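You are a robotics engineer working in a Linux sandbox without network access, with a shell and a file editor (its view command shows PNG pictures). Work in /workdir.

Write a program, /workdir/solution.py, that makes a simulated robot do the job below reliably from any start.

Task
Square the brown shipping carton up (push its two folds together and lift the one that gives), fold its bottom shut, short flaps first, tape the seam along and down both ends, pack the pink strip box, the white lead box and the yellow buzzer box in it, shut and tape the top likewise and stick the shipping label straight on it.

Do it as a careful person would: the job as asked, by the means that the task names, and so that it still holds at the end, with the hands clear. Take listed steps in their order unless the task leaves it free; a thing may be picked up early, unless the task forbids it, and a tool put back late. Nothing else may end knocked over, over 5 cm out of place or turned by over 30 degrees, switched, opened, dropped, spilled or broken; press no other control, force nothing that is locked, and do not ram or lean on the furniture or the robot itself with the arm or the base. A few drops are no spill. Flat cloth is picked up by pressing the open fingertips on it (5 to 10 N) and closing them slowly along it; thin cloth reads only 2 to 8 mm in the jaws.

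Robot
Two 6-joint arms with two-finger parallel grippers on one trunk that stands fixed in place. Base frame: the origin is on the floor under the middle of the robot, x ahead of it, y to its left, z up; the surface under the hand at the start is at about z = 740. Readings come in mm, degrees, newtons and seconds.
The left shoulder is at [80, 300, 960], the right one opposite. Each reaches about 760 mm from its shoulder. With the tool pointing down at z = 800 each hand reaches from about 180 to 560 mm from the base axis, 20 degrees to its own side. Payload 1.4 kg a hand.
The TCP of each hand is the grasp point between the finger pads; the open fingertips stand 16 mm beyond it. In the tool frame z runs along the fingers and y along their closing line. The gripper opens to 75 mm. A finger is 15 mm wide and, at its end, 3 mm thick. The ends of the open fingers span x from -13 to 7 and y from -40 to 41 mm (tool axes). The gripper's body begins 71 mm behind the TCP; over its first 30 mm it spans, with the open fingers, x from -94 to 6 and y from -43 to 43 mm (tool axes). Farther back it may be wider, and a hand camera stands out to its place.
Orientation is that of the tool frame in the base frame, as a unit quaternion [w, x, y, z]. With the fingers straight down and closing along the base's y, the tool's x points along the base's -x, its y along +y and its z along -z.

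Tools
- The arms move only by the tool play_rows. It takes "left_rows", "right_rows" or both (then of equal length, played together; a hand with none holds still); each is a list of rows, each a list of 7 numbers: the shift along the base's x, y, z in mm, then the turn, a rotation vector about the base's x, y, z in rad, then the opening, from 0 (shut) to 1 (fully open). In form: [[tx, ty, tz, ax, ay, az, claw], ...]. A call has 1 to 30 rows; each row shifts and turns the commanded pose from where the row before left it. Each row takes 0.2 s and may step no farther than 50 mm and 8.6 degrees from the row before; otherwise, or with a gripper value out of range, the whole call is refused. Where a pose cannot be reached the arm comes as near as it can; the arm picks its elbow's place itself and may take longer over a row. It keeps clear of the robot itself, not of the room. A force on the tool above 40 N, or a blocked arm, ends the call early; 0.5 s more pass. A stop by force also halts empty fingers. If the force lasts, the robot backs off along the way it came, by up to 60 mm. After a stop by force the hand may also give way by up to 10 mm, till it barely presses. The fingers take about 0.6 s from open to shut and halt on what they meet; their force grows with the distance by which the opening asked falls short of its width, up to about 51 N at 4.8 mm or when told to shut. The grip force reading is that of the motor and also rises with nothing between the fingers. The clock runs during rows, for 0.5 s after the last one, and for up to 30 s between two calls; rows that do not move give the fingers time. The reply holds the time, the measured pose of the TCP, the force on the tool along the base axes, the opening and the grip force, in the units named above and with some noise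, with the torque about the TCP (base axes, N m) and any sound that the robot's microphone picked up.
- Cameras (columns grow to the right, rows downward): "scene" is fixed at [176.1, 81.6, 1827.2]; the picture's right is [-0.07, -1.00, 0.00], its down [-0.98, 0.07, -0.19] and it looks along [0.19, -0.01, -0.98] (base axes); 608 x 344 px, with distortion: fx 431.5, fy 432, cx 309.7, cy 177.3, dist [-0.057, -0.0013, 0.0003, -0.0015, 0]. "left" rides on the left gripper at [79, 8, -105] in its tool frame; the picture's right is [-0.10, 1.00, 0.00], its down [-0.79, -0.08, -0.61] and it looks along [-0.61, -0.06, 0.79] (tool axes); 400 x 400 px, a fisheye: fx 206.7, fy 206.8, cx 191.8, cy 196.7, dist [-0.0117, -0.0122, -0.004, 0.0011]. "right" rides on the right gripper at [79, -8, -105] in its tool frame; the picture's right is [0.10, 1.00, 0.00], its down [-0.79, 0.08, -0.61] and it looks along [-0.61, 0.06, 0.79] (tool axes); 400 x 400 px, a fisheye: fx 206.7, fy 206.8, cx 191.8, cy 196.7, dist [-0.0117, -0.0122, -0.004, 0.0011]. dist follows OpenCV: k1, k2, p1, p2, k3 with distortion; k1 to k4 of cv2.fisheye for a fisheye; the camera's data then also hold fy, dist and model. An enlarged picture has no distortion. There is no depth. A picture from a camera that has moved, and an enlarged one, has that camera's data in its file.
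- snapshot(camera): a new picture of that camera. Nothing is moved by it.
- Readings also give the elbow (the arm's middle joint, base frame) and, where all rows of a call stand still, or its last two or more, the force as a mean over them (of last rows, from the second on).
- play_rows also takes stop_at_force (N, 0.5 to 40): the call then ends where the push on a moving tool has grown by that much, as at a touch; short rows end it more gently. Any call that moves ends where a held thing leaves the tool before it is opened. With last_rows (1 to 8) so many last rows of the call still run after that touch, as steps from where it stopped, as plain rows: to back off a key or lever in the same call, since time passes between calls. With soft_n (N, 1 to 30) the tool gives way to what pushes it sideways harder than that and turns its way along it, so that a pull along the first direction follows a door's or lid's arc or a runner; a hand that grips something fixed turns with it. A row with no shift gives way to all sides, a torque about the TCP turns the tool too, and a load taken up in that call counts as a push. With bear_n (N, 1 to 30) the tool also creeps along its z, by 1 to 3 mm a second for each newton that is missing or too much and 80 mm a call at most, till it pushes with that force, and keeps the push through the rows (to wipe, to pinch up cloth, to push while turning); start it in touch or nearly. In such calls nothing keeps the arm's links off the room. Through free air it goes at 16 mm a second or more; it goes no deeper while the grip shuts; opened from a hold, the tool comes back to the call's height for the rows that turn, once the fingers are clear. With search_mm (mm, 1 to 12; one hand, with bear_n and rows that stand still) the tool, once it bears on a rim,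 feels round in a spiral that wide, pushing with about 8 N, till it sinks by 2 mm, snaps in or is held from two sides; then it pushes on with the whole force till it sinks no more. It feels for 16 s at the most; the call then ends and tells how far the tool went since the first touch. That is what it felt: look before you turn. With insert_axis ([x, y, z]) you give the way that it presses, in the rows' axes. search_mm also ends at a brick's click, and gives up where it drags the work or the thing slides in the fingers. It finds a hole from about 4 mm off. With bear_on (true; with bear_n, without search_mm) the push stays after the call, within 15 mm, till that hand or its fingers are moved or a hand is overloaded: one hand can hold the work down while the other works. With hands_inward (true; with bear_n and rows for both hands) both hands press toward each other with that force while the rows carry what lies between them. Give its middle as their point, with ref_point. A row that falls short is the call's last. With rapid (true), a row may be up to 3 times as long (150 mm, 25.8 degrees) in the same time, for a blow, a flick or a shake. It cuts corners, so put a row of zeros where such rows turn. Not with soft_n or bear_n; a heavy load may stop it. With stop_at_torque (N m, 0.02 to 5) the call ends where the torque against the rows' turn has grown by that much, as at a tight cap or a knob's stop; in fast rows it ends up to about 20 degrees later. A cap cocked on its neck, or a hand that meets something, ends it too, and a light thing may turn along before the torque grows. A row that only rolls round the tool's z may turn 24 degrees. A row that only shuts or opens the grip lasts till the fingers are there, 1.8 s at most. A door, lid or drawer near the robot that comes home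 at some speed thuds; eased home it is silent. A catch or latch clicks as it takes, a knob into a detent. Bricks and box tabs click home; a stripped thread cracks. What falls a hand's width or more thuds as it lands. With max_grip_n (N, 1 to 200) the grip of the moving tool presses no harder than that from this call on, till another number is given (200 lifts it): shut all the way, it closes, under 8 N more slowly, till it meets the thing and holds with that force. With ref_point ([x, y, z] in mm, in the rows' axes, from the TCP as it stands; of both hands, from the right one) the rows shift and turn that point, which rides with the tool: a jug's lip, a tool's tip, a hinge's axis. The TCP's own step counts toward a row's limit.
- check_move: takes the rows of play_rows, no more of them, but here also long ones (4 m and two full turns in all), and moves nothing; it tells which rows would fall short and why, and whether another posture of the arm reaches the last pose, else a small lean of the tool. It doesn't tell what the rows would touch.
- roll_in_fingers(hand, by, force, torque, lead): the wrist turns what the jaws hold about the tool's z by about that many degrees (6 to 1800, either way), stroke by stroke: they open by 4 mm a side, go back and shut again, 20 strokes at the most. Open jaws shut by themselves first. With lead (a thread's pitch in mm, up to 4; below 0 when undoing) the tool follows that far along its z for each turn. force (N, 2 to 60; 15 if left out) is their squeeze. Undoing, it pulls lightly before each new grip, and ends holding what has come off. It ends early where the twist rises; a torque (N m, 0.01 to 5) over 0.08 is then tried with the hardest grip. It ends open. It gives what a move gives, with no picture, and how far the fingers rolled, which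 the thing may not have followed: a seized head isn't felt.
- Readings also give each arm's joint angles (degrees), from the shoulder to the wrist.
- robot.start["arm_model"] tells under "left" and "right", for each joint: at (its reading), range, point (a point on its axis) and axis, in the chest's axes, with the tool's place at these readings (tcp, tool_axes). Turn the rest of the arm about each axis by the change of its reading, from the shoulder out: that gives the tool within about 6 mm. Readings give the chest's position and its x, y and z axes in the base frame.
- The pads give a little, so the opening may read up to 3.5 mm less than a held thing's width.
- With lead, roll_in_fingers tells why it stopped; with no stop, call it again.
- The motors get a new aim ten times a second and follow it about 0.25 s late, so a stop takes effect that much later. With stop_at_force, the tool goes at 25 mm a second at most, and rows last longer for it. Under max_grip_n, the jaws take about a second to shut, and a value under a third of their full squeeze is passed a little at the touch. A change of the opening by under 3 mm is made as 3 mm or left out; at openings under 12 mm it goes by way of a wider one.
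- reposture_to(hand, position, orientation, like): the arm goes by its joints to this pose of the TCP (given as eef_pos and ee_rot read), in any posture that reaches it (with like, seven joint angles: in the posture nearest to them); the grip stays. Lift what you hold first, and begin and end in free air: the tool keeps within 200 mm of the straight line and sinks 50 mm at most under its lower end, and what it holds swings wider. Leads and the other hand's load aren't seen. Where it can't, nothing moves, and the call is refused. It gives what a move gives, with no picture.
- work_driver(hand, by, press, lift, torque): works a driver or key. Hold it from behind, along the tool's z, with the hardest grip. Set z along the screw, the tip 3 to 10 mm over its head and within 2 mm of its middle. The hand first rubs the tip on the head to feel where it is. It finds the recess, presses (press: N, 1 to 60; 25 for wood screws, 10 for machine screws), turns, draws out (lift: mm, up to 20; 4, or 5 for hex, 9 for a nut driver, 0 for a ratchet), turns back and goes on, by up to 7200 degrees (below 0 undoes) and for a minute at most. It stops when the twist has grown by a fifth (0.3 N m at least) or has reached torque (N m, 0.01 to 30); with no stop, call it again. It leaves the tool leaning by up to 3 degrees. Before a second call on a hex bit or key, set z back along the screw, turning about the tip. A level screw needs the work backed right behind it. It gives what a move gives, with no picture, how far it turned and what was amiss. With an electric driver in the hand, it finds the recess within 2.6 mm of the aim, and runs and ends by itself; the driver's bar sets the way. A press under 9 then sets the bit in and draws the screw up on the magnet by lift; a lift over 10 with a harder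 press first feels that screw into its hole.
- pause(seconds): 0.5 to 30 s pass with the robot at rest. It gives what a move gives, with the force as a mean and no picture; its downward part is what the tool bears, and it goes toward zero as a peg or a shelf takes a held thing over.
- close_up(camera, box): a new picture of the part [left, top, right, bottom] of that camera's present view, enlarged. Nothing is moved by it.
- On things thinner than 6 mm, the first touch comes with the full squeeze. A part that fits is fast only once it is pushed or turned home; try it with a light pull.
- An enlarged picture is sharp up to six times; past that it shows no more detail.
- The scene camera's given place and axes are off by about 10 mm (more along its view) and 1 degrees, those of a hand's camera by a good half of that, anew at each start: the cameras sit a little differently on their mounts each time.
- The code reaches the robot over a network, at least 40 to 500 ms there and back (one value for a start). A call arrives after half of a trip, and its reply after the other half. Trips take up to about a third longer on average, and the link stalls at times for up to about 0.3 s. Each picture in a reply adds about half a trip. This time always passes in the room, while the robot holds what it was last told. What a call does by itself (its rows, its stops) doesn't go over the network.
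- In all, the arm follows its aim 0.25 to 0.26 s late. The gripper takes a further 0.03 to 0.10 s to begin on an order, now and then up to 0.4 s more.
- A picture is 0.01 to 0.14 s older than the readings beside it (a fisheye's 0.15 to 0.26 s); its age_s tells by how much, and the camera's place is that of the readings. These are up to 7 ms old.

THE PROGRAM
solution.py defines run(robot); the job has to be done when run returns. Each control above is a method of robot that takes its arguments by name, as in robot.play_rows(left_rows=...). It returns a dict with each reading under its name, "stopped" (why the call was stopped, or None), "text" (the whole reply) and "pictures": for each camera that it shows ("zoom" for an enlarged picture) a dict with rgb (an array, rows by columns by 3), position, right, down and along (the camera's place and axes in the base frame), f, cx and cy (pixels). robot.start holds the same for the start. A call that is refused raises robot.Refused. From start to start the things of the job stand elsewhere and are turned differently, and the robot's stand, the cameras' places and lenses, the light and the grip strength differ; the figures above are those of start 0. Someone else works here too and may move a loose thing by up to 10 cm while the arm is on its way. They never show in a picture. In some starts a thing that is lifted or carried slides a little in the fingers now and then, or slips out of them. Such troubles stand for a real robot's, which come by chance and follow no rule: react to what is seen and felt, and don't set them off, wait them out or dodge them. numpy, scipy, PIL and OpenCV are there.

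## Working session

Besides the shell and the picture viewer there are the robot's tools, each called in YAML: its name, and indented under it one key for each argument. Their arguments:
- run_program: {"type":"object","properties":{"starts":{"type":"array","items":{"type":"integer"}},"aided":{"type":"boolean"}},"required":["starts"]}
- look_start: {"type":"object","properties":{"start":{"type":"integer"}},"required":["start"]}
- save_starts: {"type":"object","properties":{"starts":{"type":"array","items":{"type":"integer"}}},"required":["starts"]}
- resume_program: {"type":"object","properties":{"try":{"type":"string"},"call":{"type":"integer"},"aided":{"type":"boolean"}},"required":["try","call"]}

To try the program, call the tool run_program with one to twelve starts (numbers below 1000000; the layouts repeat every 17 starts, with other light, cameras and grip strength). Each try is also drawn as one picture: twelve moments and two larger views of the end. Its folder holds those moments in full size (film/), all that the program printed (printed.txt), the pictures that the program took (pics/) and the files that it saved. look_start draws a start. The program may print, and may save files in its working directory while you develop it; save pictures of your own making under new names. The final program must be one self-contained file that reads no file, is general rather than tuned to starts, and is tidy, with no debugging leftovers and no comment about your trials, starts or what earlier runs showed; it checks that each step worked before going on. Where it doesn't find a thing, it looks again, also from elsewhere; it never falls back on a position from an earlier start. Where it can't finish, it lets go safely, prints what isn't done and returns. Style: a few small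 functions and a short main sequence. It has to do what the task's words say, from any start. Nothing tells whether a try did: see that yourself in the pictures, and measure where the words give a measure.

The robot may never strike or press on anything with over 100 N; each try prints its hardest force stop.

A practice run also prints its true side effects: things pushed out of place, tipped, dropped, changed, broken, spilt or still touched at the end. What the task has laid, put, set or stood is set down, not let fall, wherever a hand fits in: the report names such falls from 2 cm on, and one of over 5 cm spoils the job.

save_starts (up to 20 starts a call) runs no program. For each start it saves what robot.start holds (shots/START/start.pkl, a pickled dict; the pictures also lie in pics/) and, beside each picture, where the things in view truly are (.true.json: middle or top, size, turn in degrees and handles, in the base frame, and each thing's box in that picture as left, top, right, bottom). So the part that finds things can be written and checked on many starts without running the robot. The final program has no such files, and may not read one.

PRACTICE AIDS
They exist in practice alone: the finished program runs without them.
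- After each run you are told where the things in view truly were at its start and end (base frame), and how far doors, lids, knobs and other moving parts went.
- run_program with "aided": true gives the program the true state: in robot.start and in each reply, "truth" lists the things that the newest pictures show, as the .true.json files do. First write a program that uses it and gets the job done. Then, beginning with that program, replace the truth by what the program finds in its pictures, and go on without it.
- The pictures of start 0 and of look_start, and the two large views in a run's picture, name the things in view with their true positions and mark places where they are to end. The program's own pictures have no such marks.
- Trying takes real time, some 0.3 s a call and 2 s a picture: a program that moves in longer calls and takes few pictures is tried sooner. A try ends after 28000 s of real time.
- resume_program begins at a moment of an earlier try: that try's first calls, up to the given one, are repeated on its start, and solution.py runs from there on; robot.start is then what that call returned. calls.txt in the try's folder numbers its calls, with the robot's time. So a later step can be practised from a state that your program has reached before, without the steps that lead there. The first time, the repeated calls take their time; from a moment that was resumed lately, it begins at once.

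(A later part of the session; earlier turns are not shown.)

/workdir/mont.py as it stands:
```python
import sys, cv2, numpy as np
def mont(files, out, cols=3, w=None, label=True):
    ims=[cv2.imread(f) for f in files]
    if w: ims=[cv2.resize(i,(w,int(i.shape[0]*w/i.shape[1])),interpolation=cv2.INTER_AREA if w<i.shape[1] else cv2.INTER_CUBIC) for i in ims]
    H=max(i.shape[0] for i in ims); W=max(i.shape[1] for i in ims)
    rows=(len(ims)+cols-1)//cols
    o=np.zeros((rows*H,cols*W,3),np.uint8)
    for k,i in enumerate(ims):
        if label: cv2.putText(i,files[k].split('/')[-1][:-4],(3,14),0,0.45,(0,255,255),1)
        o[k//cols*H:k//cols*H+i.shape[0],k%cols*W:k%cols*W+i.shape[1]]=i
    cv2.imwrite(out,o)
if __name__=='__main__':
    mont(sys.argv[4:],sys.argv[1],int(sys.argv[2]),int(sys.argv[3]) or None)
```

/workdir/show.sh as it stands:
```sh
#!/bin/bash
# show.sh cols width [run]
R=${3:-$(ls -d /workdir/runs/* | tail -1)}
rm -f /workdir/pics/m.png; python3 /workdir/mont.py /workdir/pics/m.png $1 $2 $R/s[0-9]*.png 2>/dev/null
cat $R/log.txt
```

```bash
cd /workdir && cat src/rig.py src/dev.py
```

```text
from kin import *
from cam import *
from plan import *

JOINT_LAG = vec(0.3, 1.0, 0.9, 0.7, 0.9, 0.6)
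JOINT_GIVE = vec(0.06, 0.085, 0.11, 0.5, 0.5, 0.5)
JOINT_SPRING = np.radians(vec(80, 80, 80, 10, 10, 10))
TIP = vec(-3, 0, 16)


def weight_torques(hand, q):
    """Rough torque (N m) of the arm's own weight about each joint."""
    T, points, directions = chain(hand, q)
    masses = vec(1.3, 0.9, 0.45, 0.35, 0.55, 0.1)
    places = np.vstack([(points[1:4] + points[2:5]) / 2, apply(T, [(-44, 0, -150), (-44, 0, -90), (70, 0, -110)])])
    first = [0, 0, 1, 2, 3, 4]
    moments = np.array([masses[k:] @ (places[k:] - points[j]) for j, k in enumerate(first)])
    return 0.00981 * (moments[:, 0] * directions[:, 1] - moments[:, 1] * directions[:, 0])


class Arm:
    """One arm: its calibration, its aim, the push it keeps up and what was last commanded."""

    def __init__(self, hand, reply):
        self.hand = hand
        self.offset, self.mount = np.zeros(6), np.eye(4)
        self.claw = min(1.0, reply[hand + '_grip_width'] / 75)
        self.point, self.weight, self.weight_at, self.held = TIP, 0.0, np.zeros(3), ()
        self.read(reply)
        self.rest_here(reply)

    def rest_here(self, reply):
        """At the start and after a stop, the commanded pose is the measured one."""
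        self.sent = read_pose(reply, self.hand)
        self.push, self.lead, self.trim = np.zeros(3), np.zeros(6), np.zeros(6)
        self.aim = self.at()

    def read(self, reply):
        self.q = read_joints(reply, self.hand)
        self.width, self.force = reply[self.hand + '_grip_width'], np.array(reply[self.hand + '_wrist_force'])

    def error(self, q):
        return self.offset + JOINT_GIVE * weight_torques(self.hand, q)

    def strain(self):
        """Degrees by which the joints trail their command beyond friction."""
        trail = joints_for(self.hand, self.sent)[0] - self.q
        return trail - np.clip(trail, -JOINT_LAG, JOINT_LAG)

    def at(self):
        """Where the tool truly is."""
        return chain(self.hand, self.q + self.error(self.q) - JOINT_GIVE * JOINT_SPRING * self.strain())[0]

    def motor_joints(self, T):
        q = joints_for(self.hand, T)[0]
        return q - self.error(q)

    def margin(self, T):
        q, free = joints_for(self.hand, T)
        q = q - self.offset
        return min((q - JOINT_LOW).min(), (JOINT_HIGH - q).min()) + min(0.0, free + 2)

    def effort(self, q, push):
        """Extra joint angles that make the tool push with this force and bear its load."""
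        T, points, directions = chain(self.hand, q)
        moments = np.cross(apply(T, self.point) - points, push) + np.cross(apply(T, self.weight_at) - points, self.weight * Z)
        return (moments * directions).sum(1) / 1000 * (1 / JOINT_SPRING + JOINT_GIVE)

    def command(self, T, push):
        """The pose to command, led a little so that joint friction does not leave the tool behind."""
        q = self.motor_joints(T)
        self.lead = np.clip(self.lead + np.clip(4 * (q - self.motor_joints(self.aim)), -1.2, 1.2), -JOINT_LAG, JOINT_LAG)
        self.aim, self.push = T, push
        return self.pose_for(q + self.lead + self.trim + self.effort(q, push))

    def pose_for(self, q):
        return chain(self.hand, np.clip(q, JOINT_LOW + 0.7, JOINT_HIGH - 0.7))[0]

    def row(self, T):
        step = np.r_[T[:3, 3] - self.sent[:3, 3], rotvec(T[:3, :3] @ self.sent[:3, :3].T), self.claw]
        self.sent = T
        return step.tolist()


class Rig:
    def __init__(self, robot):
        self.robot, self.reply = robot, robot.start
        self.arms = {hand: Arm(hand, robot.start) for hand in SIDE}
        self.blocks = {}

    def send(self, commands, **options):
        """Play commanded poses, one a row; steps that are too long for a row are split."""
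        fine = {h: [self.arms[h].sent] for h in commands}
        for goals in zip(*commands.values()):
            starts = [poses[-1] for poses in fine.values()]
            parts = int(max(max(gap(a, b) / vec(48, 8.3)) for a, b in zip(starts, goals))) + 1
            for poses, a, b in zip(fine.values(), starts, goals):
                poses += [blend(a, b, (k + 1) / parts) for k in range(parts)]
        for i in range(1, len(poses), 30):
            rows = {h + '_rows': [self.arms[h].row(T) for T in fine[h][i:i + 30]] for h in fine}
            self.reply = self.robot.play_rows(**rows, **options)
            stop = self.reply['stopped'] or ''
            for arm in self.arms.values():
                arm.read(self.reply)
            if 'left the tool' in stop:
                log('LOOSE', stop)
                done = min(i + int(re.search(r'row (\d+)', stop)[1]), len(poses) - 1)
                rest = {h: fine[h][done:] if h in fine else [arm.sent] * (len(poses) - done) for h, arm in self.arms.items()}
                for h, arm in self.arms.items():
                    arm.sent = read_pose(self.reply, h)
                return self.send(rest, **options)
            if stop or 'out of reach' in self.reply['text']:
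                log('STOP', stop or [l for l in self.reply['text'].split('\n') if 'reach' in l])
                for h in SIDE if stop else fine:
                    self.arms[h].rest_here(self.reply)
                return False
        return True

    def move(self, paths, claw=None, push=None, speed=100.0, spin=25.0, rest=0, **options):
        """Both hands pass their poses together, at mm and degrees a second at most, and build up a push."""
        size = max(len(p) if isinstance(p, list) else 1 for p in paths.values())

        def spread(first, values):
            values = [first] + (values if isinstance(values, list) else [values])
            return values + values[-1:] * (size + 1 - len(values))
        pushes = {h: spread(self.arms[h].push, (push or {}).get(h, self.arms[h].push)) for h in paths}
        paths = {h: spread(self.arms[h].aim, p) for h, p in paths.items()}
        seconds = [max(max(*(gap(paths[h][k], paths[h][k + 1]) / vec(speed, spin)),
                           np.linalg.norm(pushes[h][k + 1] - pushes[h][k]) / 20, 1e-4) for h in paths) for k in range(size)]
        clock = np.r_[0, np.cumsum(seconds)]
        marks = np.interp(np.linspace(0, clock[-1], int(np.ceil(clock[-1] / 0.2)) + 1)[1:], clock, np.arange(size + 1))
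        marks = [(min(int(m), size - 1), m - min(int(m), size - 1)) for m in list(marks) + [size] * rest]
        commands = {}
        for h, p in paths.items():
            arm, f = self.arms[h], pushes[h]
            arm.claw = (claw or {}).get(h, arm.claw)
            poses = [blend(p[k], p[k + 1], s) for k, s in marks]
            worst = min(poses, key=arm.margin)
            if arm.margin(worst) < 0:
                log('UNREACHABLE', h, worst[:3, 3], joints_for(h, worst))
            commands[h] = [arm.command(T, f[k] + s * (f[k + 1] - f[k])) for T, (k, s) in zip(poses, marks)]
        return self.send(commands, **options)

    def swing(self, goals, claw=None):
        """A move through free air, straight in the joints."""
        ends = {h: (joints_for(h, self.arms[h].aim)[0], joints_for(h, T)[0]) for h, T in goals.items()}
        paths = {h: [chain(h, a + (b - a) * s)[0] for s in np.linspace(0, 1, 9)[1:]] for h, (a, b) in ends.items()}
        return self.move(paths, claw, speed=170, spin=32)

    def room(self, hand, skip=()):
        """A function that tells how far spheres of this arm keep from everything known."""
        other = self.arms['left' if hand == 'right' else 'right']
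        others = balls(other.hand, joints_for(other.hand, other.aim)[0], other.width, other.held)
        blocks = FIXED + [b for name, b in self.blocks.items() if name not in skip]
        return lambda spheres: clearance(spheres, blocks, others)

    def travel(self, hand, goal, claw=None, speed=170, spin=35):
        """A planned move through free air."""
        arm = self.arms[hand]
        width = max(arm.width, 75 * (claw or 0))
        way, free = plan_path(joints_for(hand, arm.aim)[0], joints_for(hand, goal)[0], lambda q: balls(hand, q, width, arm.held), self.room(hand))
        if free < 0:
            log('TIGHT', hand, free, goal[:3, 3])
        return self.move({hand: [chain(hand, q)[0] for q in way]}, None if claw is None else {hand: claw}, speed=speed, spin=spin)

    def settle(self, *hands, within=2.0, tries=3):
        """Small corrections in free air until the tools are at their aims."""
        for _ in range(tries):
            commands = {}
            for h in hands:
                arm = self.arms[h]
                if np.linalg.norm(apply(arm.at(), arm.point) - apply(arm.aim, arm.point)) > within:
                    goal = arm.motor_joints(arm.aim)
                    held = arm.trim + arm.effort(goal, arm.push)
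                    miss, pull = goal - arm.q, joints_for(h, arm.sent)[0] - held - arm.q
                    way = np.sign(miss)
                    lead = way * np.clip(way * pull, 0.7 * JOINT_LAG, 3 * JOINT_LAG)
                    arm.lead = np.where(np.abs(miss) > 0.15, lead, pull - miss)
                    commands[h] = [arm.pose_for(goal + arm.lead + held)]
            if not commands:
                break
            self.send(commands)

    def grip(self, claw, **options):
        for h, opening in claw.items():
            self.arms[h].claw = opening
        return self.send({h: [self.arms[h].sent] for h in claw}, **options)

    def look(self, camera, box=None):
        if box is None:
            view = View(self.robot.snapshot(camera=camera)['pictures'][camera])
        else:
            view = View(self.robot.close_up(camera=camera, box=[int(b) for b in box])['pictures']['zoom'])
        view.camera, view.given = camera, view.T
        if camera in self.arms:
            arm = self.arms[camera]
            view.q = arm.q
            view.T = arm.at() @ inv(chain(camera, arm.q)[0]) @ view.given @ arm.mount
        return view
import pickle, os, time
np.set_printoptions(precision=1,suppress=True,linewidth=200)
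_logf=open('log.txt','w')
def log(*a): print(*a,file=_logf,flush=True)
def status(rig,tag='',hands=SIDE):
    for h in hands:
        a=rig.arms[h]; T=a.at()
        log(tag,'t%.0f'%rig.reply['time'],h[0],'at',T[:3,3],'err',T[:3,3]-a.aim[:3,3],'%.1fdeg'%gap(T,a.aim)[1],'F',a.force,'w',a.width)
SHOTS=[]
def shot(rig,tag,camera='scene',at=None,size=200):
    box=None
    if at is not None:
        v=View(rig.robot.start['pictures'][camera]) if camera=='scene' and 'scene' in rig.robot.start.get('pictures',{}) else rig.look(camera)
        c=v.project(vec(*at)); r=size*v.f[0]/np.linalg.norm(vec(*at)-v.T[:3,3]); H,W=v.rgb.shape[:2]; a=W/H
        box=[max(0,c[0]-r*a),max(0,c[1]-r),min(W,c[0]+r*a),min(H,c[1]+r)]
    v=rig.look(camera,box); cv2.imwrite('s%02d_%s.png'%(len(SHOTS),tag),v.rgb[:,:,::-1]); v.tag=tag; SHOTS.append(v)
    pickle.dump([s.__dict__ for s in SHOTS],open('shots.pkl','wb'))
    return v
def cal0(rig):
    rig.arms['left'].offset=vec(-0.5,-0.8,-0.38,-3.0,-0.65,0.13); rig.arms['right'].offset=vec(-0.5,-0.7,-0.1,2.8,0.25,0.76)
    for a in rig.arms.values(): a.aim=a.at()
def truth(rig,cam='scene',say=True,r=None):
    r=r or rig.robot.snapshot(camera=cam); T={t['name'].replace('brown shipping carton','c').strip():t for t in r['truth']}
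    if say: log('   T:',' '.join('%s=%.0f'%(''.join(w[0] for w in n.split()[1:]) if not n.startswith('c b') else 'K'+''.join(w[0] for w in n.split()[2:]),t['now']) for n,t in sorted(T.items()) if 'now' in t), {n:(t.get('centre',t.get('top')),t['yaw'],t.get('tilt')) for n,t in T.items() if n in ('c','c inside')})
    return T
def tool(p,z,x=None,y=None,point=TIP):
    R=axes(z,x=x,y=y); return pose(np.asarray(p,float)-R@point,R)
def jac(h,q,point=(0,0,0)):
    T,P,ax=chain(h,q); return np.cross(ax,apply(T,point)-P)/1000, ax
def torques(rig,h):
    a=rig.arms[h]; Jv,Jw=jac(h,a.q); tau=Jv@a.force+Jw@np.array(rig.reply[h+'_torque'])
    log('     ',h[0],'dq',a.q-joints_for(h,a.sent)[0],'tau',np.array2string(tau,precision=2))
def brief(rig,cam='scene'):
    T=truth(rig,cam,False); c=T.get('c',{}); w=[T[n]['now'] for n in ('c left wall','c right wall') if n in T]
    log('     wall',w,c.get('centre'),c.get('yaw'),c.get('tilt'),'back',T.get('c back wall',{}).get('centre')); return T
def flat_frame(T):
    t=T['c inside']; R=turn(Z,t['yaw']); return pose(vec(*t['top'][:2],740)+44.5*R[:,1],R)
class Counted:
    """Counts calls, so that a stage can be resumed."""
    def __init__(s,robot,n=0): s.__dict__.update(_r=robot,n=n,start=robot.start,Refused=robot.Refused)
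    def __getattr__(s,k):
        f=getattr(s._r,k)
        def g(**a):
            s.n+=1; return f(**a)
        return g
def save(rig,name,**extra):
    arms={h:a.__dict__ for h,a in rig.arms.items()}
    pickle.dump((rig.robot.n,arms,extra),open('ck_%s.pkl'%name,'wb')); log('CHECKPOINT',name,'call',rig.robot.n)
def begin(robot,ck=None):
    rig=Rig(Counted(robot))
    if ck is None: return rig,{}
    n,arms,extra=pickle.load(open('/workdir/runs/%s.pkl'%ck,'rb')); rig.robot.n=n
    for h in arms: rig.arms[h].__dict__.update(arms[h])
    return rig,extra
def ang(rig,tag='',cam='scene'):
    T=truth(rig,cam,False); k={'left':'l','right':'r','front':'f','back':'b'}
    s=' '.join('%s%s=%.0f'%(k[n.split()[1]],n.split()[2][0].upper(),t['now']) for n,t in sorted(T.items()) if 'now' in t and (abs(t['now'])>1) and n!='c back wall')
    c=T.get('c',{}); log('  ',tag,s,c.get('centre',''),c.get('yaw',''),c.get('tilt','')); return T
HAND_PTS=np.array([(0,40,16),(0,-40,16),(-94,43,-71),(-94,-43,-71),(0,75,-71),(0,-75,-71),(-94,43,-101),(-94,-43,-101),(100,0,-95),(100,0,-125),(-44,0,-166),(-80,0,-166)],float)
def can(rig,h,poses):
    prev=rig.arms[h].sent; rows=[]
    for B in poses: rows.append(np.r_[B[:3,3]-prev[:3,3],rotvec(B[:3,:3]@prev[:3,:3].T),1].tolist()); prev=B
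    return rig.robot.check_move(**{h+'_rows':rows})['text']
def cparts(th):
    c,s=np.cos(np.radians(th)),np.sin(np.radians(th)); P={}
    for n,p,h in (('front',(-75*c,-75*s-2),50.5),('back',(75*c,75*s+2),50.5),('left',(-110-2*s,2*c),46.5),('right',(110+2*s,-2*c),46.5)):
        P['c %s wall'%n if n!='front' else 'c']=('centre',vec(p[0],0,p[1]))
        P['c %s bottom flap'%n]=('pivot',vec(p[0],-h,p[1])); P['c %s top flap'%n]=('pivot',vec(p[0],h,p[1]))
    return P
def ctruth(rig,tag='',say=True):
    """true carton frame (centre; u, v, w), wall angle, things"""
    T={}
    for c in ('scene','left','right'):
        T.update(truth(rig,c,False))
        if sum(k.startswith('c ') for k in T)>=7: break
    th=next((T[k]['now'] if k!='c back wall' else 180-T[k]['now'] for k in ('c left wall','c right wall','c back wall') if k in T),90)
    P=cparts(th); ks=[k for k in P if k in T]; A=[P[k][1] for k in ks]; B=[vec(*T[k][P[k][0]]) for k in ks]; a,b=np.mean(A,0),np.mean(B,0)
    A=[p-a for p in A]; B=[p-b for p in B]
    for k in ks:
        if 'flap' in k and k.split()[1] in('front','back'):
            A.append(X*60*(1 if k in('c back bottom flap','c front top flap') else -1)); B.append(60*vec(*T[k]['axis']))
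    R=Rotation.align_vectors(np.array(B),np.array(A))[0].as_matrix(); K=pose(b-R@a,R)
    if say:
        s=' '.join('%s%s=%.0f'%(n.split()[1][0],n.split()[2][0].upper(),t['now']) for n,t in sorted(T.items()) if 'flap' in n and abs(t['now'])>1)
        log('  ',tag,'th=%.0f'%th,s,'| c',K[:3,3],'yaw %.1f'%np.degrees(np.arctan2(R[1,0],R[0,0])),'uz %.2f'%R[2,0],'v',np.array2string(R[:,1],precision=2),[(n,t) for n,t in T.items() if 'tape' in n and 'gun' not in n] or '')
    note(rig,K,th,T); return K,th,T
def note(rig,K,th,T):
    c,s=np.cos(np.radians(th)),np.sin(np.radians(th)); hv=128
    rig.blocks['carton']=(K,(114+75*abs(c),hv,75*s+4))
    for k,t in T.items():
        if 'box' in k or 'feeder' in k: rig.blocks[k]=(pose(t['centre'],turn(Z,t['yaw'])),vec(*t.get('size',(120,118,75)))/2)
    rig.blocks.setdefault('leaflet',(pose((760,100,900)),(130,260,170)))
```

```bash
cd /workdir && cat src/sq.py src/stand.py src/fold2.py src/e18.py
```

```text
def square0(rig):
    cal0(rig); L,R=rig.arms['left'],rig.arms['right']
    C=pose((392,86,740),turn(Z,-87)); u,v=C[:3,0],C[:3,1]
    P=lambda a,z:apply(C,(a,0,z))
    G=12
    l=lambda a,z,k=0.7:tool(P(a,z),-Z+k*u,x=-v); r=lambda a,z,k=0.58:tool(P(a,z),-Z-k*u,x=-v,point=TIP+(0,G/2+3,0))
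    rig.move({'left':l(-122,60,0),'right':r(380,60)},claw={'left':0,'right':G/75})
    rig.move({'left':l(-122,3,0),'right':r(380,15)},speed=60); rig.settle('left','right')
    rig.move({'left':l(-25,0,0)},speed=30); rig.move({'left':l(-35,3,0)},speed=30)
    C=flat_frame(truth(rig)); u,v=C[:3,0],C[:3,1]
    rig.move({'left':l(-120,4),'right':r(272,12)},speed=60); rig.settle('left','right')
    rig.move({'left':l(-118,0),'right':r(268,5)},speed=30)
    rig.move({'left':l(-113,0),'right':r(258,5)},speed=30); status(rig,'touch')
    rig.move({'left':l(-113,0),'right':r(258,7)},push={'left':18*u-3*Z,'right':-18*u},speed=30)
    for th,F in ((7,18),(12,16),(18,13),(25,10),(45,7),(70,5),(86,4)):
        a=np.radians(th); k=0.58+th/90*0.3
        rig.move({'left':l(-114,0),'right':r(110+150*np.cos(a),4+150*np.sin(a),k)},push={'left':F*u-3*Z,'right':-F*(u*np.cos(a*.4)+Z*np.sin(a*.3))},speed=40)
    ang(rig,'squared'); return C
def stand0(rig,K,th,S,g=28,b=38,up=-50):
    L,R=rig.arms['left'],rig.arms['right']; u,v=K[:3,0],K[:3,1]
    B=K@pose(cparts(th)['c back wall'][1]); edge=apply(B,(up,-127.5,0)); far=apply(K,cparts(th)['c'][1]+(0,127.5,-2))
    gg,bb=np.radians([g,b]); f=v*np.cos(gg)-Z*np.sin(gg); n=v*np.sin(gg)+Z*np.cos(gg)
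    Rt=axes(f*np.cos(bb)+u*np.sin(bb),x=-u)
    P=lambda tilt,off,deep=22:pose(apply(about(far,u,-tilt),edge)+f*deep+n*off,Rt)
    rig.move({'left':shifted(L.aim,-35*u+15*Z)},push={'left':0*Z}); rig.move({'left':shifted(L.aim,-10*u+60*Z)})
    rig.travel('left',shifted(P(0,8,-30),-25*u),60/75); rig.settle('left')
    rig.move({'left':[shifted(P(0,10,0),-12*u),P(0,22)]},speed=50); rig.settle('left'); status(rig,'under',['left']); ctruth(rig,'under')
    rig.move({'left':P(1,11)},claw={'left':26/75},speed=60); ctruth(rig,'26')
    goals={'left':[P(8,6),P(16,2),P(24,0)],'right':[shifted(R.aim,30*u+40*Z),shifted(R.aim,70*u+50*Z)]}
    if not rig.move(goals,claw={'left':0},push={'right':0*Z},speed=160): rig.move({h:p[-1] for h,p in goals.items()},claw={'left':0})
    ctruth(rig,'0'); status(rig,'shut'); shot(rig,'shut',at=(380,0,880),size=200)
    rig.move({'right':shifted(R.aim,90*u-40*v-20*Z),'left':shifted(L.aim,25*Z)}); ctruth(rig,'free')
    A=L.aim; Bq=S@pose((up,77,77-22+8),axes((np.sin(bb),0,-np.cos(bb)),x=-X))
    rig.move({'left':[shifted(blend(A,Bq,s),Z*48*np.sin(np.pi*s)) for s in np.linspace(0,1,7)[1:]]}); rig.settle('left'); ctruth(rig,'hang'); status(rig,'hang',['left'])
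def hold_back(rig,S,lift=0):
    t=lambda p:end_tool(S,1,p,40)
    rig.travel('right',t((105,77,100+lift)),50/75); rig.settle('right'); rig.move({'right':t((52,77,42+lift))},speed=60); rig.settle('right'); rig.grip({'right':0}); status(rig,'back',['right'])
def mouth(K,z=918):
    u=unit(K[:3,0]*(1,1,0)); u=u*np.sign(-u[1]); return pose((K[0,3],K[1,3],z),np.column_stack([u,np.cross(Z,u),Z]))
def end_tool(S,side,p,b,lean=0,finger=0):
    """Tool entering the mouth from one end, jaws across the seam, fingertips at p."""
    b=np.radians(b); R=turn(X,lean)@axes(vec(-side*np.sin(b),0,-np.cos(b)),x=vec(side,0,-1))
    return S@pose(vec(*p)-R@TIP-turn(X,lean)@Y*finger,R)
def both(f): return {h:f(-SIDE[h]) for h in SIDE}
SHORT=[(150,40,52,26,15,0),(105,40,52,26,15,4),(85,40,50,26,15,5),(70,38,44,28,15,4),(60,22,24,32,8,3),(56,8,-3,38,3,3),(60,0,-27,42,0,3)]
def short(rig,h,S):
    s=-SIDE[h]; P=[end_tool(S,s,(s*u,w,z),b,lean) for u,w,z,b,lean,f in SHORT]
    F=[-f*(s*S[:3,0]*np.cos(a)+Z*np.sin(a)) for (*_,f),a in zip(SHORT,np.radians([0,0,10,35,65,90,105]))]
    rig.move({h:P[0]},{h:0},{h:0*Z}); rig.settle(h)
    rig.move({h:P[1:4]},push={h:F[1:4]},speed=20); ctruth(rig,'short')
    rig.move({h:P[4:]},push={h:F[4:]},speed=30); ctruth(rig,'short'); status(rig,'short',[h])
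    rig.move({h:[end_tool(S,s,p,42) for p in ((s*75,0,25),(s*150,10,70))]},push={h:0*Z},speed=70); ctruth(rig,'short free')
def fork(rig,S):
    L,R=rig.arms['left'],rig.arms['right']; u=S[:3,0]; b=52
    t=lambda p:end_tool(S,1,p,b)
    rig.move({'right':[t((150,60,70)),t((125,70,45))]},{'right':50/75}); rig.settle('right')
    rig.move({'right':[t((70,72,32)),t((56,74,5))]},push={'right':[0*Z,-2*Z]},speed=50); rig.settle('right'); rig.grip({'right':12/75}); ctruth(rig,'fork')
    unpinch(rig,'left',S)
    rig.move({'left':[end_tool(S,-1,p,45) for p in ((-150,-20,70),(-65,-25,40),(-58,-25,0))]},{'left':0},{'left':[0*Z,0*Z,-2.5*Z]},speed=60); ctruth(rig,'pressed')
    P=R.aim; pivot=apply(S,(0,72,-2))
    rig.move({'right':[about(pivot,u,a)@P for a in (12,25)]},spin=12); rig.grip({'right':0})
    rig.move({'right':[about(pivot,u,a)@P for a in (42,60)]},spin=12); ctruth(rig,'roll'); status(rig,'roll',['right'])
def back(rig,S):
    L,R=rig.arms['left'],rig.arms['right']; u=S[:3,0]; t=lambda p:end_tool(S,-1,p,30)
    rig.move({'left':[t((-70,-30,40)),t((-60,-15,65)),t((-50,27,55))]},push={'left':0*Z}); rig.settle('left')
    rig.move({'left':t((-50,25,34))},push={'left':-4*Z},speed=30); ctruth(rig,'touch'); status(rig,'touch')
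    rig.grip({'right':14/75}); P=R.aim
    rig.move({'right':[shifted(P,-P[:3,2]*d+u*d*.2) for d in (30,95)],'left':[t((-50,24,28)),t((-50,22,6))]},push={'right':0*Z,'left':[-5*Z,-9*Z]},speed=40); ctruth(rig,'out'); status(rig,'out'); shot(rig,'out',at=(380,0,900),size=200)
def front(rig,S):
    L,R=rig.arms['left'],rig.arms['right']; u=S[:3,0]; t=lambda p:end_tool(S,1,p,66)
    rig.swing({'right':t((140,-77,72))},{'right':45/75}); rig.settle('right'); rig.move({'right':t((76,-77,46))},speed=60); rig.settle('right'); rig.grip({'right':0}); ctruth(rig,'pinch')
    P=R.aim; pivot=apply(S,(0,-77,0))
    rig.move({'right':[about(pivot,u,-a)@P for a in (10,20,30,40,50,58)]},push={'right':-2*Z},spin=10); ctruth(rig,'roll'); status(rig,'roll'); shot(rig,'roll',at=(380,0,900),size=200)
def press(rig,S):
    L,R=rig.arms['left'],rig.arms['right']; u=S[:3,0]; t=lambda p:end_tool(S,-1,p,30)
    rig.move({'left':[t((-55,26,35)),t((-70,20,70))]},push={'left':0*Z}); ctruth(rig,'free')
    rig.move({'left':t((-72,0,66))},{'left':56/75}); rig.settle('left'); rig.move({'left':t((-72,0,38))},push={'left':-7*Z},speed=30); ctruth(rig,'touch'); status(rig,'touch')
    rig.grip({'right':20/75}); P=R.aim; Q=about(P[:3,3],u,14)@P
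    rig.move({'right':[shifted(blend(P,Q,d/60),-P[:3,2]*d) for d in (30,60)],'left':[t((-72,0,34)),t((-72,0,28))]},push={'right':0*Z,'left':-8*Z},speed=40); ctruth(rig,'out')
    rig.move({'left':t((-72,0,7))},{'left':40/75},{'left':-12*Z},speed=30); ctruth(rig,'shut'); status(rig,'shut'); shot(rig,'shut',at=(380,0,900),size=200)
def pinch(rig,h,S,b=42):
    s=-SIDE[h]; t=lambda p:end_tool(S,s,p,b)
    rig.move({h:[t((s*150,40,80)),t((s*105,77,95))]},{h:60/75}); rig.settle(h); rig.move({h:t((s*52,77,42))},speed=60); rig.settle(h); rig.grip({h:0})
    rig.move({h:rig.arms[h].aim},push={h:-2*Z}); status(rig,'pinch',[h])
def unpinch(rig,h,S,b=42):
    s=-SIDE[h]; t=lambda p:end_tool(S,s,p,b)
    rig.grip({h:60/75}); rig.move({h:[t((s*85,77,70)),t((s*125,72,85)),t((s*160,50,80))]},push={h:0*Z})
def run(robot):
    rig,ex=begin(robot,'047_start0/ck_held'); L,R=rig.arms['left'],rig.arms['right']; S,th=ex['S'],ex['th']
    lt=lambda p:end_tool(S,-1,p,48,finger=38); u=S[:3,0]
    def wall(t,d=100,o=10,h=-20):
        t=np.radians(t); return (-110-d*np.cos(t)-o*np.sin(t),75-d*np.sin(t)+o*np.cos(t),h)
    rig.travel('left',lt(wall(th,o=60,h=40)),1)
    rig.move({'left':lt(wall(th,o=35))}); rig.settle('left')
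    rig.move({'left':[lt(wall(t)) for t in np.linspace(th,122,12)],'right':shifted(R.aim,-9*Z)},push={'left':[3*u]*12},speed=60); ctruth(rig,'pushed')
    rig.move({'left':lt((-185,10,10))},push={'left':0*u},speed=70); ctruth(rig,'rest')
    short(rig,'left',S); save(rig,'short1',S=S)
    K,th,T=ctruth(rig,'later')
    if T['c left bottom flap']['now']<45: return
    pinch(rig,'left',S); unpinch(rig,'right',S); K,th,T=ctruth(rig,'handed'); S=mouth(K)
    short(rig,'right',S); K,th,T=ctruth(rig,'later'); S=mouth(K); save(rig,'short2',S=S)
    close_longs(rig,S); save(rig,'shut',S=S)
```

```bash
cd /workdir && cat src/fold3.py src/gun.py src/e23.py src/e24.py src/e25.py
```

```text
def flap_tool(S,a=0,r=54,u=88,b=69):
    """The left hand's fingers astride the far long flap, which is folded by a."""
    return about(apply(S,(0,77,0)),S[:3,0],a)@end_tool(S,-1,(-u,77,r),b)
def take_flap(rig,S):
    rig.move({'left':[flap_tool(S,0,70,155),flap_tool(S,0,62,128)]},{'left':55/75},{'left':0*Z}); rig.settle('left')
    rig.move({'left':flap_tool(S)},speed=60); rig.settle('left'); rig.grip({'left':0}); status(rig,'pinch',['left'])
def bridge_tool(S,p,b=47,yaw=14):
    b=np.radians(b); R=turn(Z,yaw)@axes((-np.sin(b),0,-np.cos(b)),x=(-1,0,1)); return S@pose(vec(*p)-R@TIP,R)
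def bridge(rig,S):
    L,R=rig.arms['left'],rig.arms['right']
    rig.travel('right',bridge_tool(S,(40,-30,100)),0); rig.move({'right':bridge_tool(S,(-50,-44,55))}); rig.settle('right')
    rig.move({'right':bridge_tool(S,(-52,-44,2))},push={'right':-4*Z},speed=40); ctruth(rig,'bridge'); status(rig,'bridge'); shot(rig,'bridge',at=(380,-30,900),size=200)
    rig.move({'left':[flap_tool(S,a) for a in (14,27,40)]},spin=14); ctruth(rig,'40'); status(rig,'40')
    rig.move({'right':[bridge_tool(S,(-40,-44,40)),bridge_tool(S,(20,-44,100))]},push={'right':0*Z})
    rig.move({'left':[flap_tool(S,a) for a in (52,62,69)]},spin=14); ctruth(rig,'76'); status(rig,'76'); save(rig,'rolled',S=S)
def arc(S,a,u=10,r=58):
    """The right hand's near fingertip on the near long flap, which is folded by a."""
    a=np.radians(a); return end_tool(S,1,(u,-77+r*np.sin(a)-5*np.cos(a)+38,r*np.cos(a)+4*np.sin(a)),34)
def front(rig,S):
    L,R=rig.arms['left'],rig.arms['right']; t=lambda *p:end_tool(S,1,p,34)
    rig.travel('right',shifted(arc(S,-14),40*Z),1); rig.move({'right':arc(S,-14)}); rig.settle('right')
    rig.move({'right':[arc(S,a,r=55) for a in (0,15,30,45)]+[t(10,0,30)]},speed=35); rig.settle('right'); ctruth(rig,'front'); status(rig,'front')
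    rig.move({'right':t(10,0,14)},{'right':60/75},{'right':-3*Z},speed=30); ctruth(rig,'cover'); status(rig,'cover')
    rig.grip({'left':16/75}); rig.move({'left':[flap_tool(S,70,58,112),flap_tool(S,70,62,150)]},speed=40); K,th,T=ctruth(rig,'out'); S=mouth(K)
    rig.move({'right':t(10,0,3)},{'right':50/75},{'right':-8*Z},speed=30); K,th,T=ctruth(rig,'shut'); status(rig,'shut'); S=mouth(K)
    l=lambda *p:end_tool(S,-1,p,34)
    rig.move({'left':[l(-150,10,70),l(-85,0,30)]},{'left':1}); rig.settle('left'); rig.move({'left':l(-85,0,3)},push={'left':-8*Z},speed=30)
    rig.move({'right':[t(20,0,30),t(80,0,70)]},push={'right':0*Z}); K,th,T=ctruth(rig,'left holds'); status(rig,'shut')
    shot(rig,'shut',at=(380,-30,900),size=200); save(rig,'shut',S=mouth(K))
ROLLER=vec(141.5,-50.5,0)
GRIP_A=tool((-58,-17,-6),(np.sin(.44),0,-np.cos(.44)),x=-X,point=np.zeros(3))
GRIP_B=tool((-38,-17,-5),-Z,x=X,point=np.zeros(3))
GUN_BALLS=[(-135,-17,0,22),(-95,-17,0,22),(-50,-17,0,25),(36,8,0,62),(100,-30,0,36),(138,-48,0,32)]
def carry_gun(arm,H):
    I=inv(H); arm.weight,arm.weight_at,arm.point=4.7,apply(I,(20,-5,0)),apply(I,ROLLER); arm.held=[(*apply(I,b[:3]),b[3]) for b in GUN_BALLS]
def drop_load(arm): arm.weight,arm.point,arm.held=0.0,TIP,()
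def gun_at(p,s,a):
    """Gun frame with the roller's middle at p, travel s, lean a."""
    a=np.radians(a); xg=-np.cos(a)*Z+np.sin(a)*s; yg=-np.sin(a)*Z-np.cos(a)*s
    R=np.column_stack([xg,yg,np.cross(xg,yg)]); return pose(p-R@ROLLER,R)
def gunlog(rig,H,tag,cam='scene'):
    T=truth(rig,cam,False); g=T.get('red tape gun'); R=rig.arms['right']; G=R.at()@inv(H)
    log(tag,'gun',g and (g['centre'],g['yaw'],g['tilt']),'mine',G[:3,3],'roller',apply(G,ROLLER),'err',apply(R.at(),R.point)-apply(R.aim,R.point),'F',R.force,[(n,{k:v for k,v in t.items() if k not in('name','box')}) for n,t in T.items() if 'tape' in n and 'gun' not in n],[l for l in rig.reply['text'].split('\n') if 'sound' in l or 'hear' in l]); return g
def pick_gun(rig,G,H):
    R=rig.arms['right']; rig.travel('right',shifted(G@H,75*Z),0.75); rig.settle('right'); rig.move({'right':G@H},speed=60); rig.settle('right'); rig.grip({'right':0}); carry_gun(R,H)
    rig.move({'right':shifted(G@H,40*Z)},speed=50)
def put_gun(rig,G,H):
    R=rig.arms['right']; rig.move({'right':shifted(G@H,25*Z)},speed=80); rig.settle('right'); rig.move({'right':shifted(G@H,-2*Z)},speed=30); drop_load(R); rig.move({'right':G@H}); rig.grip({'right':.75}); rig.move({'right':shifted(G@H,75*Z)})
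def run(robot):
    rig,ex=begin(robot,'067_start0/ck_shut'); K,th,T=ctruth(rig); S=mouth(K); G=pose((542,-391,769),turn(Z,-10)); R=rig.arms['right']
    pick_gun(rig,G,GRIP_A); gunlog(rig,GRIP_A,'A','right')
    G2=pose((375,-370,769),turn(Z,58)); rig.move({'right':[shifted(blend(G,G2,s)@GRIP_A,40*Z) for s in (.25,.5,.75,1)]}); put_gun(rig,G2,GRIP_A); g=gunlog(rig,GRIP_A,'put','right')
    G2=pose(g['centre'],turn(Z,g['yaw'])); log(joints_for('right',G2@GRIP_B)); rig.blocks['gun']=(G2,(160,70,32))
    pick_gun(rig,G2,GRIP_B); del rig.blocks['gun']; gunlog(rig,GRIP_B,'B','right'); rig.move({'right':shifted(R.aim,100*Z)})
    P=gun_at(apply(S,(165,0,-20)),-S[:3,0],22)@GRIP_B; log(joints_for('right',P))
    rig.travel('right',P); rig.settle('right'); gunlog(rig,GRIP_B,'ready'); shot(rig,'ready',at=(380,-100,900),size=220); shot(rig,'ready','right'); K,th,T=ctruth(rig); save(rig,'ready',S=mouth(K))
def run(robot):
    rig,ex=begin(robot,'070_start0/ck_half'); S,H=ex['S'],ex['H']; L,R=rig.arms['left'],rig.arms['right']; u=S[:3,0]
    t=lambda uu,h,a:gun_at(apply(S,(uu,0,h)),-u,a)@H
    rig.move({'right':t(0,13,22)},speed=30)
    rig.move({'left':[shifted(L.aim,25*Z-10*u),shifted(L.aim,40*Z-100*u)]},push={'left':0*Z}); ctruth(rig,'left off')
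    rig.swing({'left':tool((400,330,800),(0.3,-0.3,-1),x=(0,1,0))})
    rig.move({'right':[t(-50,13,0),t(-100,13,-25)]},speed=30); gunlog(rig,H,'end'); ctruth(rig); shot(rig,'end',at=(400,0,900),size=160)
    A=np.radians([20,45,70,90])
    rig.move({'right':[t(-112-13*np.sin(a),13*np.cos(a),g) for a,g in zip(A,(-35,-45,-55,-60))]},push={'right':[f*(u*np.sin(a)-Z*np.cos(a)) for a,f in zip(A,(4,2,1.5,1.5))]},speed=20); gunlog(rig,H,'edge'); ctruth(rig)
    rig.move({'right':t(-125,-75,-60)},speed=25); gunlog(rig,H,'down'); ctruth(rig); shot(rig,'down',at=(400,0,900),size=160); shot(rig,'down','left'); save(rig,'down',S=S,H=H)
    for g,o in ((-45,0),(-32,6),(-20,12)):
        rig.move({'right':t(-125-o,-75,g)},spin=12); gunlog(rig,H,'tilt %d'%g); ctruth(rig)
    shot(rig,'tilt','left')
    rig.move({'right':t(-150,-95,-20)},push={'right':0*Z},speed=30); gunlog(rig,H,'pull'); ctruth(rig)
    rig.move({'right':t(-190,-60,-20)},speed=30); gunlog(rig,H,'away'); ctruth(rig); shot(rig,'away',at=(400,0,900),size=160); shot(rig,'away','left')
def run(robot):
    rig,ex=begin(robot,'070_start0/ck_half'); S,H=ex['S'],ex['H']; L,R=rig.arms['left'],rig.arms['right']; rig.robot.n=252
    for a in (L,R): a.read(robot.start); a.rest_here(robot.start)
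    K,th,T=ctruth(rig); S=mouth(K)
    rig.move({'right':shifted(R.aim,110*Z)})
    G2=pose((375,-390,769),turn(Z,58)); rig.travel('right',shifted(G2@H,70*Z)); put_gun(rig,G2,H); g=gunlog(rig,H,'put','right'); G2=pose(g['centre'],turn(Z,g['yaw'])); rig.blocks['gun']=(G2,(160,70,32))
    for h in SIDE:
        s=-SIDE[h]; rig.travel(h,end_tool(S,s,(s*150,0,15),25),1); shot(rig,h,h,at=apply(S,(s*112,0,-50)),size=90)
    K,th,T=ctruth(rig); save(rig,'taped',S=mouth(K),G=G2)
```

View /workdir/start0/pics/000_scene.png

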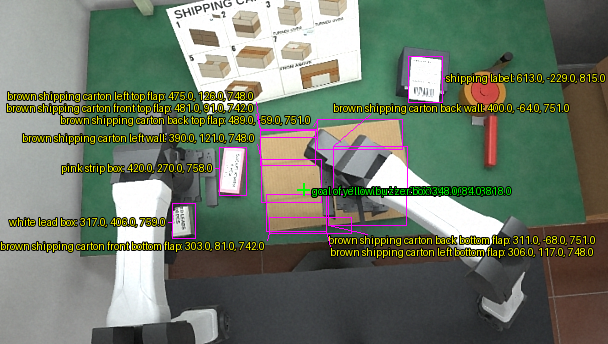

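```bash
cd /workdir && cat runs/071_start0/log.txt; ls runs/071_start0 runs/071_start0/film | head -60; nproc; free -g; cat lib.py layouts.py
```

```text
   left off th=87 bB=90 fB=90 lB=90 lT=-1 rB=90 | c [394.  -41.3 866.3] yaw -83.3 uz -0.00 v [-0.  0. -1.] 
end gun ([377.0, 67.0, 1079.0], -83.0, 90) mine [ 381.4   66.7 1082. ] roller [382.3  47.9 933. ] err [ -0.  -10.2   2. ] F [-0.7 -5.3  3.8] [] ['heard: rip']
    th=87 bB=90 fB=90 lB=90 lT=-1 rB=90 | c [392.5 -41.5 866.3] yaw -83.5 uz -0.00 v [ 0.  0. -1.] 
edge gun ([364.0, 170.0, 1043.0], -85.0, 91) mine [ 369.1  171.9 1046. ] roller [377.3  73.7 932.6] err [-2.2 -9.2 14.6] F [-1.6 -5.8 -3.8] [] []
    th=87 bB=90 fB=90 lB=90 lT=-1 rB=90 | c [392.6 -41.5 866.3] yaw -83.5 uz 0.00 v [ 0. -0. -1.] 
down gun ([364.0, 165.0, 969.0], -87.0, 91) mine [368.4 167.3 971.6] roller [374.2  72.4 855.3] err [ -5.3 -10.4  12.3] F [ 0.1 -2.4 -0.2] [] []
    th=87 bB=90 fB=90 lB=90 lT=-1 rB=90 | c [393.5 -55.  866.3] yaw -83.0 uz 0.00 v [ 0. -0. -1.] 
CHECKPOINT down call 233
tilt -45 gun ([368.0, 141.0, 970.0], -85.0, 90) mine [375.6 140.7 972.7] roller [380.9  70.4 840.1] err [  1.3 -12.5  -2.9] F [ 1.5  6.2 -6.8] [] []
    th=87 bB=90 bT=1 fB=90 lB=90 lT=-1 rB=90 | c [393.6 -59.7 866.4] yaw -82.9 uz 0.00 v [ 0. -0. -1.] 
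tilt -32 gun ([370.0, 116.0, 981.0], -85.0, 90) mine [377.9 115.2 984.6] roller [380.5  74.  840.2] err [  1.6 -14.8  -2.8] F [ 1.4  6.5 -5.4] [] []
    th=87 bB=90 bT=1 fB=90 lB=90 lT=-1 rB=90 | c [394.5 -64.  866.4] yaw -82.4 uz 0.00 v [ 0. -0. -1.] 
tilt -20 gun ([373.0, 92.0, 985.0], -85.0, 90) mine [380.1  90.3 988.7] roller [380.   80.8 838.8] err [  1.9 -14.   -4.2] F [ 1.8  6.  -5.1] [] []
    th=87 bB=90 bT=1 fB=90 lB=90 lT=-1 rB=90 | c [395.5 -80.  866.4] yaw -82.1 uz 0.00 v [-0. -0. -1.] 
pull gun ([371.0, 108.0, 974.0], -82.0, 90) mine [375.4 107.4 977.1] roller [376.2 107.4 826.9] err [-0.4 -0.3  3.9] F [-0.9 -6.4 -3.1] [] ['heard: snap']
    th=87 bB=90 bT=1 fB=90 lB=90 lT=-1 rB=90 | c [395.5 -80.  866.4] yaw -82.1 uz 0.00 v [-0. -0. -1.] 
away gun ([367.0, 151.0, 1014.0], -81.0, 91) mine [ 371.9  150.5 1018.7] roller [373.8 156.4 868.5] err [ 1.7  8.9 10.5] F [-2.  -6.9 -4.9] [] []
    th=87 bB=90 bT=1 fB=90 lB=90 lT=-1 rB=90 | c [395.5 -80.  866.4] yaw -82.1 uz 0.00 v [-0. -0. -1.] 
runs/071_start0:
calls.txt
ck_down.pkl
film
film.png
log.txt
pics
printed.txt
s00_end.png
s01_down.png
s02_down.png
s03_tilt.png
s04_away.png
s05_away.png
shots.pkl
solution.py

runs/071_start0/film:
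00_248s.png
01_268s.png
02_280s.png
03_288s.png
04_292s.png
05_293s.png
06_295s.png
07_297s.png
08_299s.png
09_301s.png
10_304s.png
11_304s.png
2
               total        used        free      shared  buff/cache   available
Mem:               3           0           3           0           0           3
Swap:              0           0           0
import sys,pickle,glob,json,os; sys.path.insert(0,'/workdir/src')
from kin import *
from cam import *
np.set_printoptions(precision=2,suppress=True,linewidth=200)
def lastrun(): return sorted(glob.glob('/workdir/runs/*'))[-1]
def draw(v,segs,T=None,scale=1,col=(255,0,255),im=None):
    if im is None: im=cv2.resize(v.rgb[:,:,::-1],None,fx=scale,fy=scale,interpolation=cv2.INTER_CUBIC)
    for a,b in segs:
        px=v.project(np.linspace(a,b,12),T)
        for p,q in zip(px[:-1],px[1:]):
            if np.isfinite(p+q).all() and np.abs(p).max()<5000: cv2.line(im,tuple(((p+.5)*scale*16-8).astype(int)),tuple(((q+.5)*scale*16-8).astype(int)),col,1,cv2.LINE_AA,4)
    return im
def grid(ims,cols,out='/workdir/pics/m.png'):
    H=max(i.shape[0] for i in ims); W=max(i.shape[1] for i in ims); rows=(len(ims)+cols-1)//cols
    o=np.zeros((rows*H,cols*W,3),np.uint8)
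    for k,i in enumerate(ims): o[k//cols*H:k//cols*H+i.shape[0],k%cols*W:k%cols*W+i.shape[1]]=i
    cv2.imwrite(out,o)
def loop(pts): return [(np.array(pts[i],float),np.array(pts[(i+1)%len(pts)],float)) for i in range(len(pts))]
def place(T,segs): return [(apply(T,a),apply(T,b)) for a,b in segs]
def boxsegs(size):
    l,w,h=np.array(size)/2; top=[(l,w,h),(-l,w,h),(-l,-w,h),(l,-w,h)]; bot=[(x,y,-h) for x,y,_ in top]
    return loop(top)+loop(bot)+[(vec(*a),vec(*b)) for a,b in zip(top,bot)]
def shots(run=None):
    out=[]
    for d in pickle.load(open((run or lastrun())+'/shots.pkl','rb')):
        v=View.__new__(View); v.__dict__.update(d); out.append(v)
    return out
def rectify(v,F,x0,x1,y0,y1,s=3,gridmm=20):
    xs=np.arange(x0,x1,1/s); ys=np.arange(y1,y0,-1/s); g=np.stack(np.meshgrid(xs,ys),-1); P=apply(F,np.dstack([g,0*g[...,0]]))
    px=np.nan_to_num(v.project(P),nan=-9).astype(np.float32); im=cv2.remap(v.rgb[:,:,::-1],px[...,0],px[...,1],cv2.INTER_CUBIC)
    for x in range(int(np.ceil(x0/gridmm))*gridmm,int(x1),gridmm):
        cv2.putText(im,str(x),(int((x-x0)*s),10),0,.33,(0,255,255),1)
        for y in range(int(np.ceil(y0/gridmm))*gridmm,int(y1),gridmm):
            cv2.circle(im,(int((x-x0)*s),int((y1-y)*s)),1,(255,255,0),-1); cv2.putText(im,str(y),(0,int((y1-y)*s)),0,.33,(0,255,255),1)
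    return im
HP=np.array([(79,8,-105),(79,-8,-105),(-10,85,-85),(-10,-85,-85),(-75,75,-85),(-75,-75,-85),(-94,43,-85),(-94,-43,-85),(0,0,0)],float)
def selfclear(h,T):
    q=joints_for(h,T)[0]; _,P,_=chain(h,q); p=np.vstack([apply(T,HP),P[3:5]]); r=np.r_[[22]*8,5,42,40]
    d=np.stack([p[:,0]-160,p[:,2]-872],-1); a=np.linalg.norm(np.maximum(d,0),axis=1)+np.minimum(d.max(1),0)
    b=np.hypot(np.hypot(p[:,0]-60,np.abs(p[:,1])-300).clip(70)-70,(p[:,2]-990).clip(0))
    return (np.minimum(a,b)-r).min()
def margin(h,T): return joints_for(h,T)[1]
from lib import *
def layout(n):
    T={}
    for f in glob.glob('/workdir/shots/%d/pics/*.true.json'%n):
        for t in json.load(open(f))['things']: T[t['name']]=t
    return T
if __name__=='__main__':
  ims=[]; s=.27
  for n in range(17):
    T=layout(n); im=np.full((200,340,3),255,np.uint8); P=lambda p:(int(170-p[1]*s),int(225-p[0]*s))
    def rect(c,yaw,a0,a1,b0,b1,col):
        R=turn(Z,yaw); pts=[P(vec(*c[:2],0)+R@vec(a,b,0)) for a,b in ((a0,b0),(a1,b0),(a1,b1),(a0,b1))]; cv2.polylines(im,[np.array(pts)],True,col,1)
    for x in (200,400,600): cv2.line(im,P((x,-700)),P((x,700)),(225,225,225))
    for y in (-300,0,300): cv2.line(im,P((0,y)),P((900,y)),(225,225,225))
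    for k,t in T.items():
        if k.endswith('inside'): rect(t['top'],t['yaw'],-110,260,44.5-127.5,44.5+127.5,(0,90,160))
        elif 'carton' not in k and 'size' in t:
            l,w=t['size'][:2]; rect(t['centre'],t['yaw'],-l/2,l/2,-w/2,w/2,{'p':(200,0,255),'w':(90,90,90),'y':(0,190,190),'r':(0,0,255),'s':(255,0,0)}.get(k[0],(0,120,0)))
    cv2.putText(im,str(n),(3,14),0,.5,(0,0,0)); cv2.rectangle(im,(0,0),(339,199),(0,0,0)); ims.append(im)
  grid(ims,4)
```

```bash
cd /workdir && ./show.sh 3 500 runs/071_start0 >/dev/null; grep -n "" runs/071_start0/calls.txt | tail -45 | cut -c1-170
```

```text
208:208 259.8 s snapshot
209:209 259.9 s close_up
210:210 263.4 s play_rows
211:211 263.5 s snapshot
212:212 263.6 s snapshot
213:213 263.8 s close_up
214:214 265.5 s play_rows
215:215 267.5 s play_rows
216:216 267.6 s snapshot
217:217 270.0 s play_rows
218:218 276.7 s play_rows
219:219 279.4 s play_rows
220:220 279.5 s snapshot
221:221 279.6 s snapshot
222:222 279.8 s snapshot
223:223 279.9 s close_up
224:224 286.6 s play_rows
225:225 288.0 s play_rows
226:226 288.1 s snapshot
227:227 288.2 s snapshot
228:228 292.0 s play_rows
229:229 292.1 s snapshot
230:230 292.4 s snapshot
231:231 292.6 s snapshot
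232:232 292.7 s close_up
233:233 292.9 s snapshot
234:234 294.9 s play_rows
235:235 295.0 s snapshot
236:236 295.1 s snapshot
237:237 297.0 s play_rows
238:238 297.1 s snapshot
239:239 297.2 s snapshot
240:240 298.9 s play_rows
241:241 299.0 s snapshot
242:242 299.1 s snapshot
243:243 299.3 s snapshot
244:244 300.8 s play_rows
245:245 300.9 s snapshot
246:246 301.0 s snapshot
247:247 303.5 s play_rows
248:248 303.6 s snapshot
249:249 303.8 s snapshot
250:250 303.9 s snapshot
251:251 304.1 s close_up
252:252 304.2 s snapshot
```

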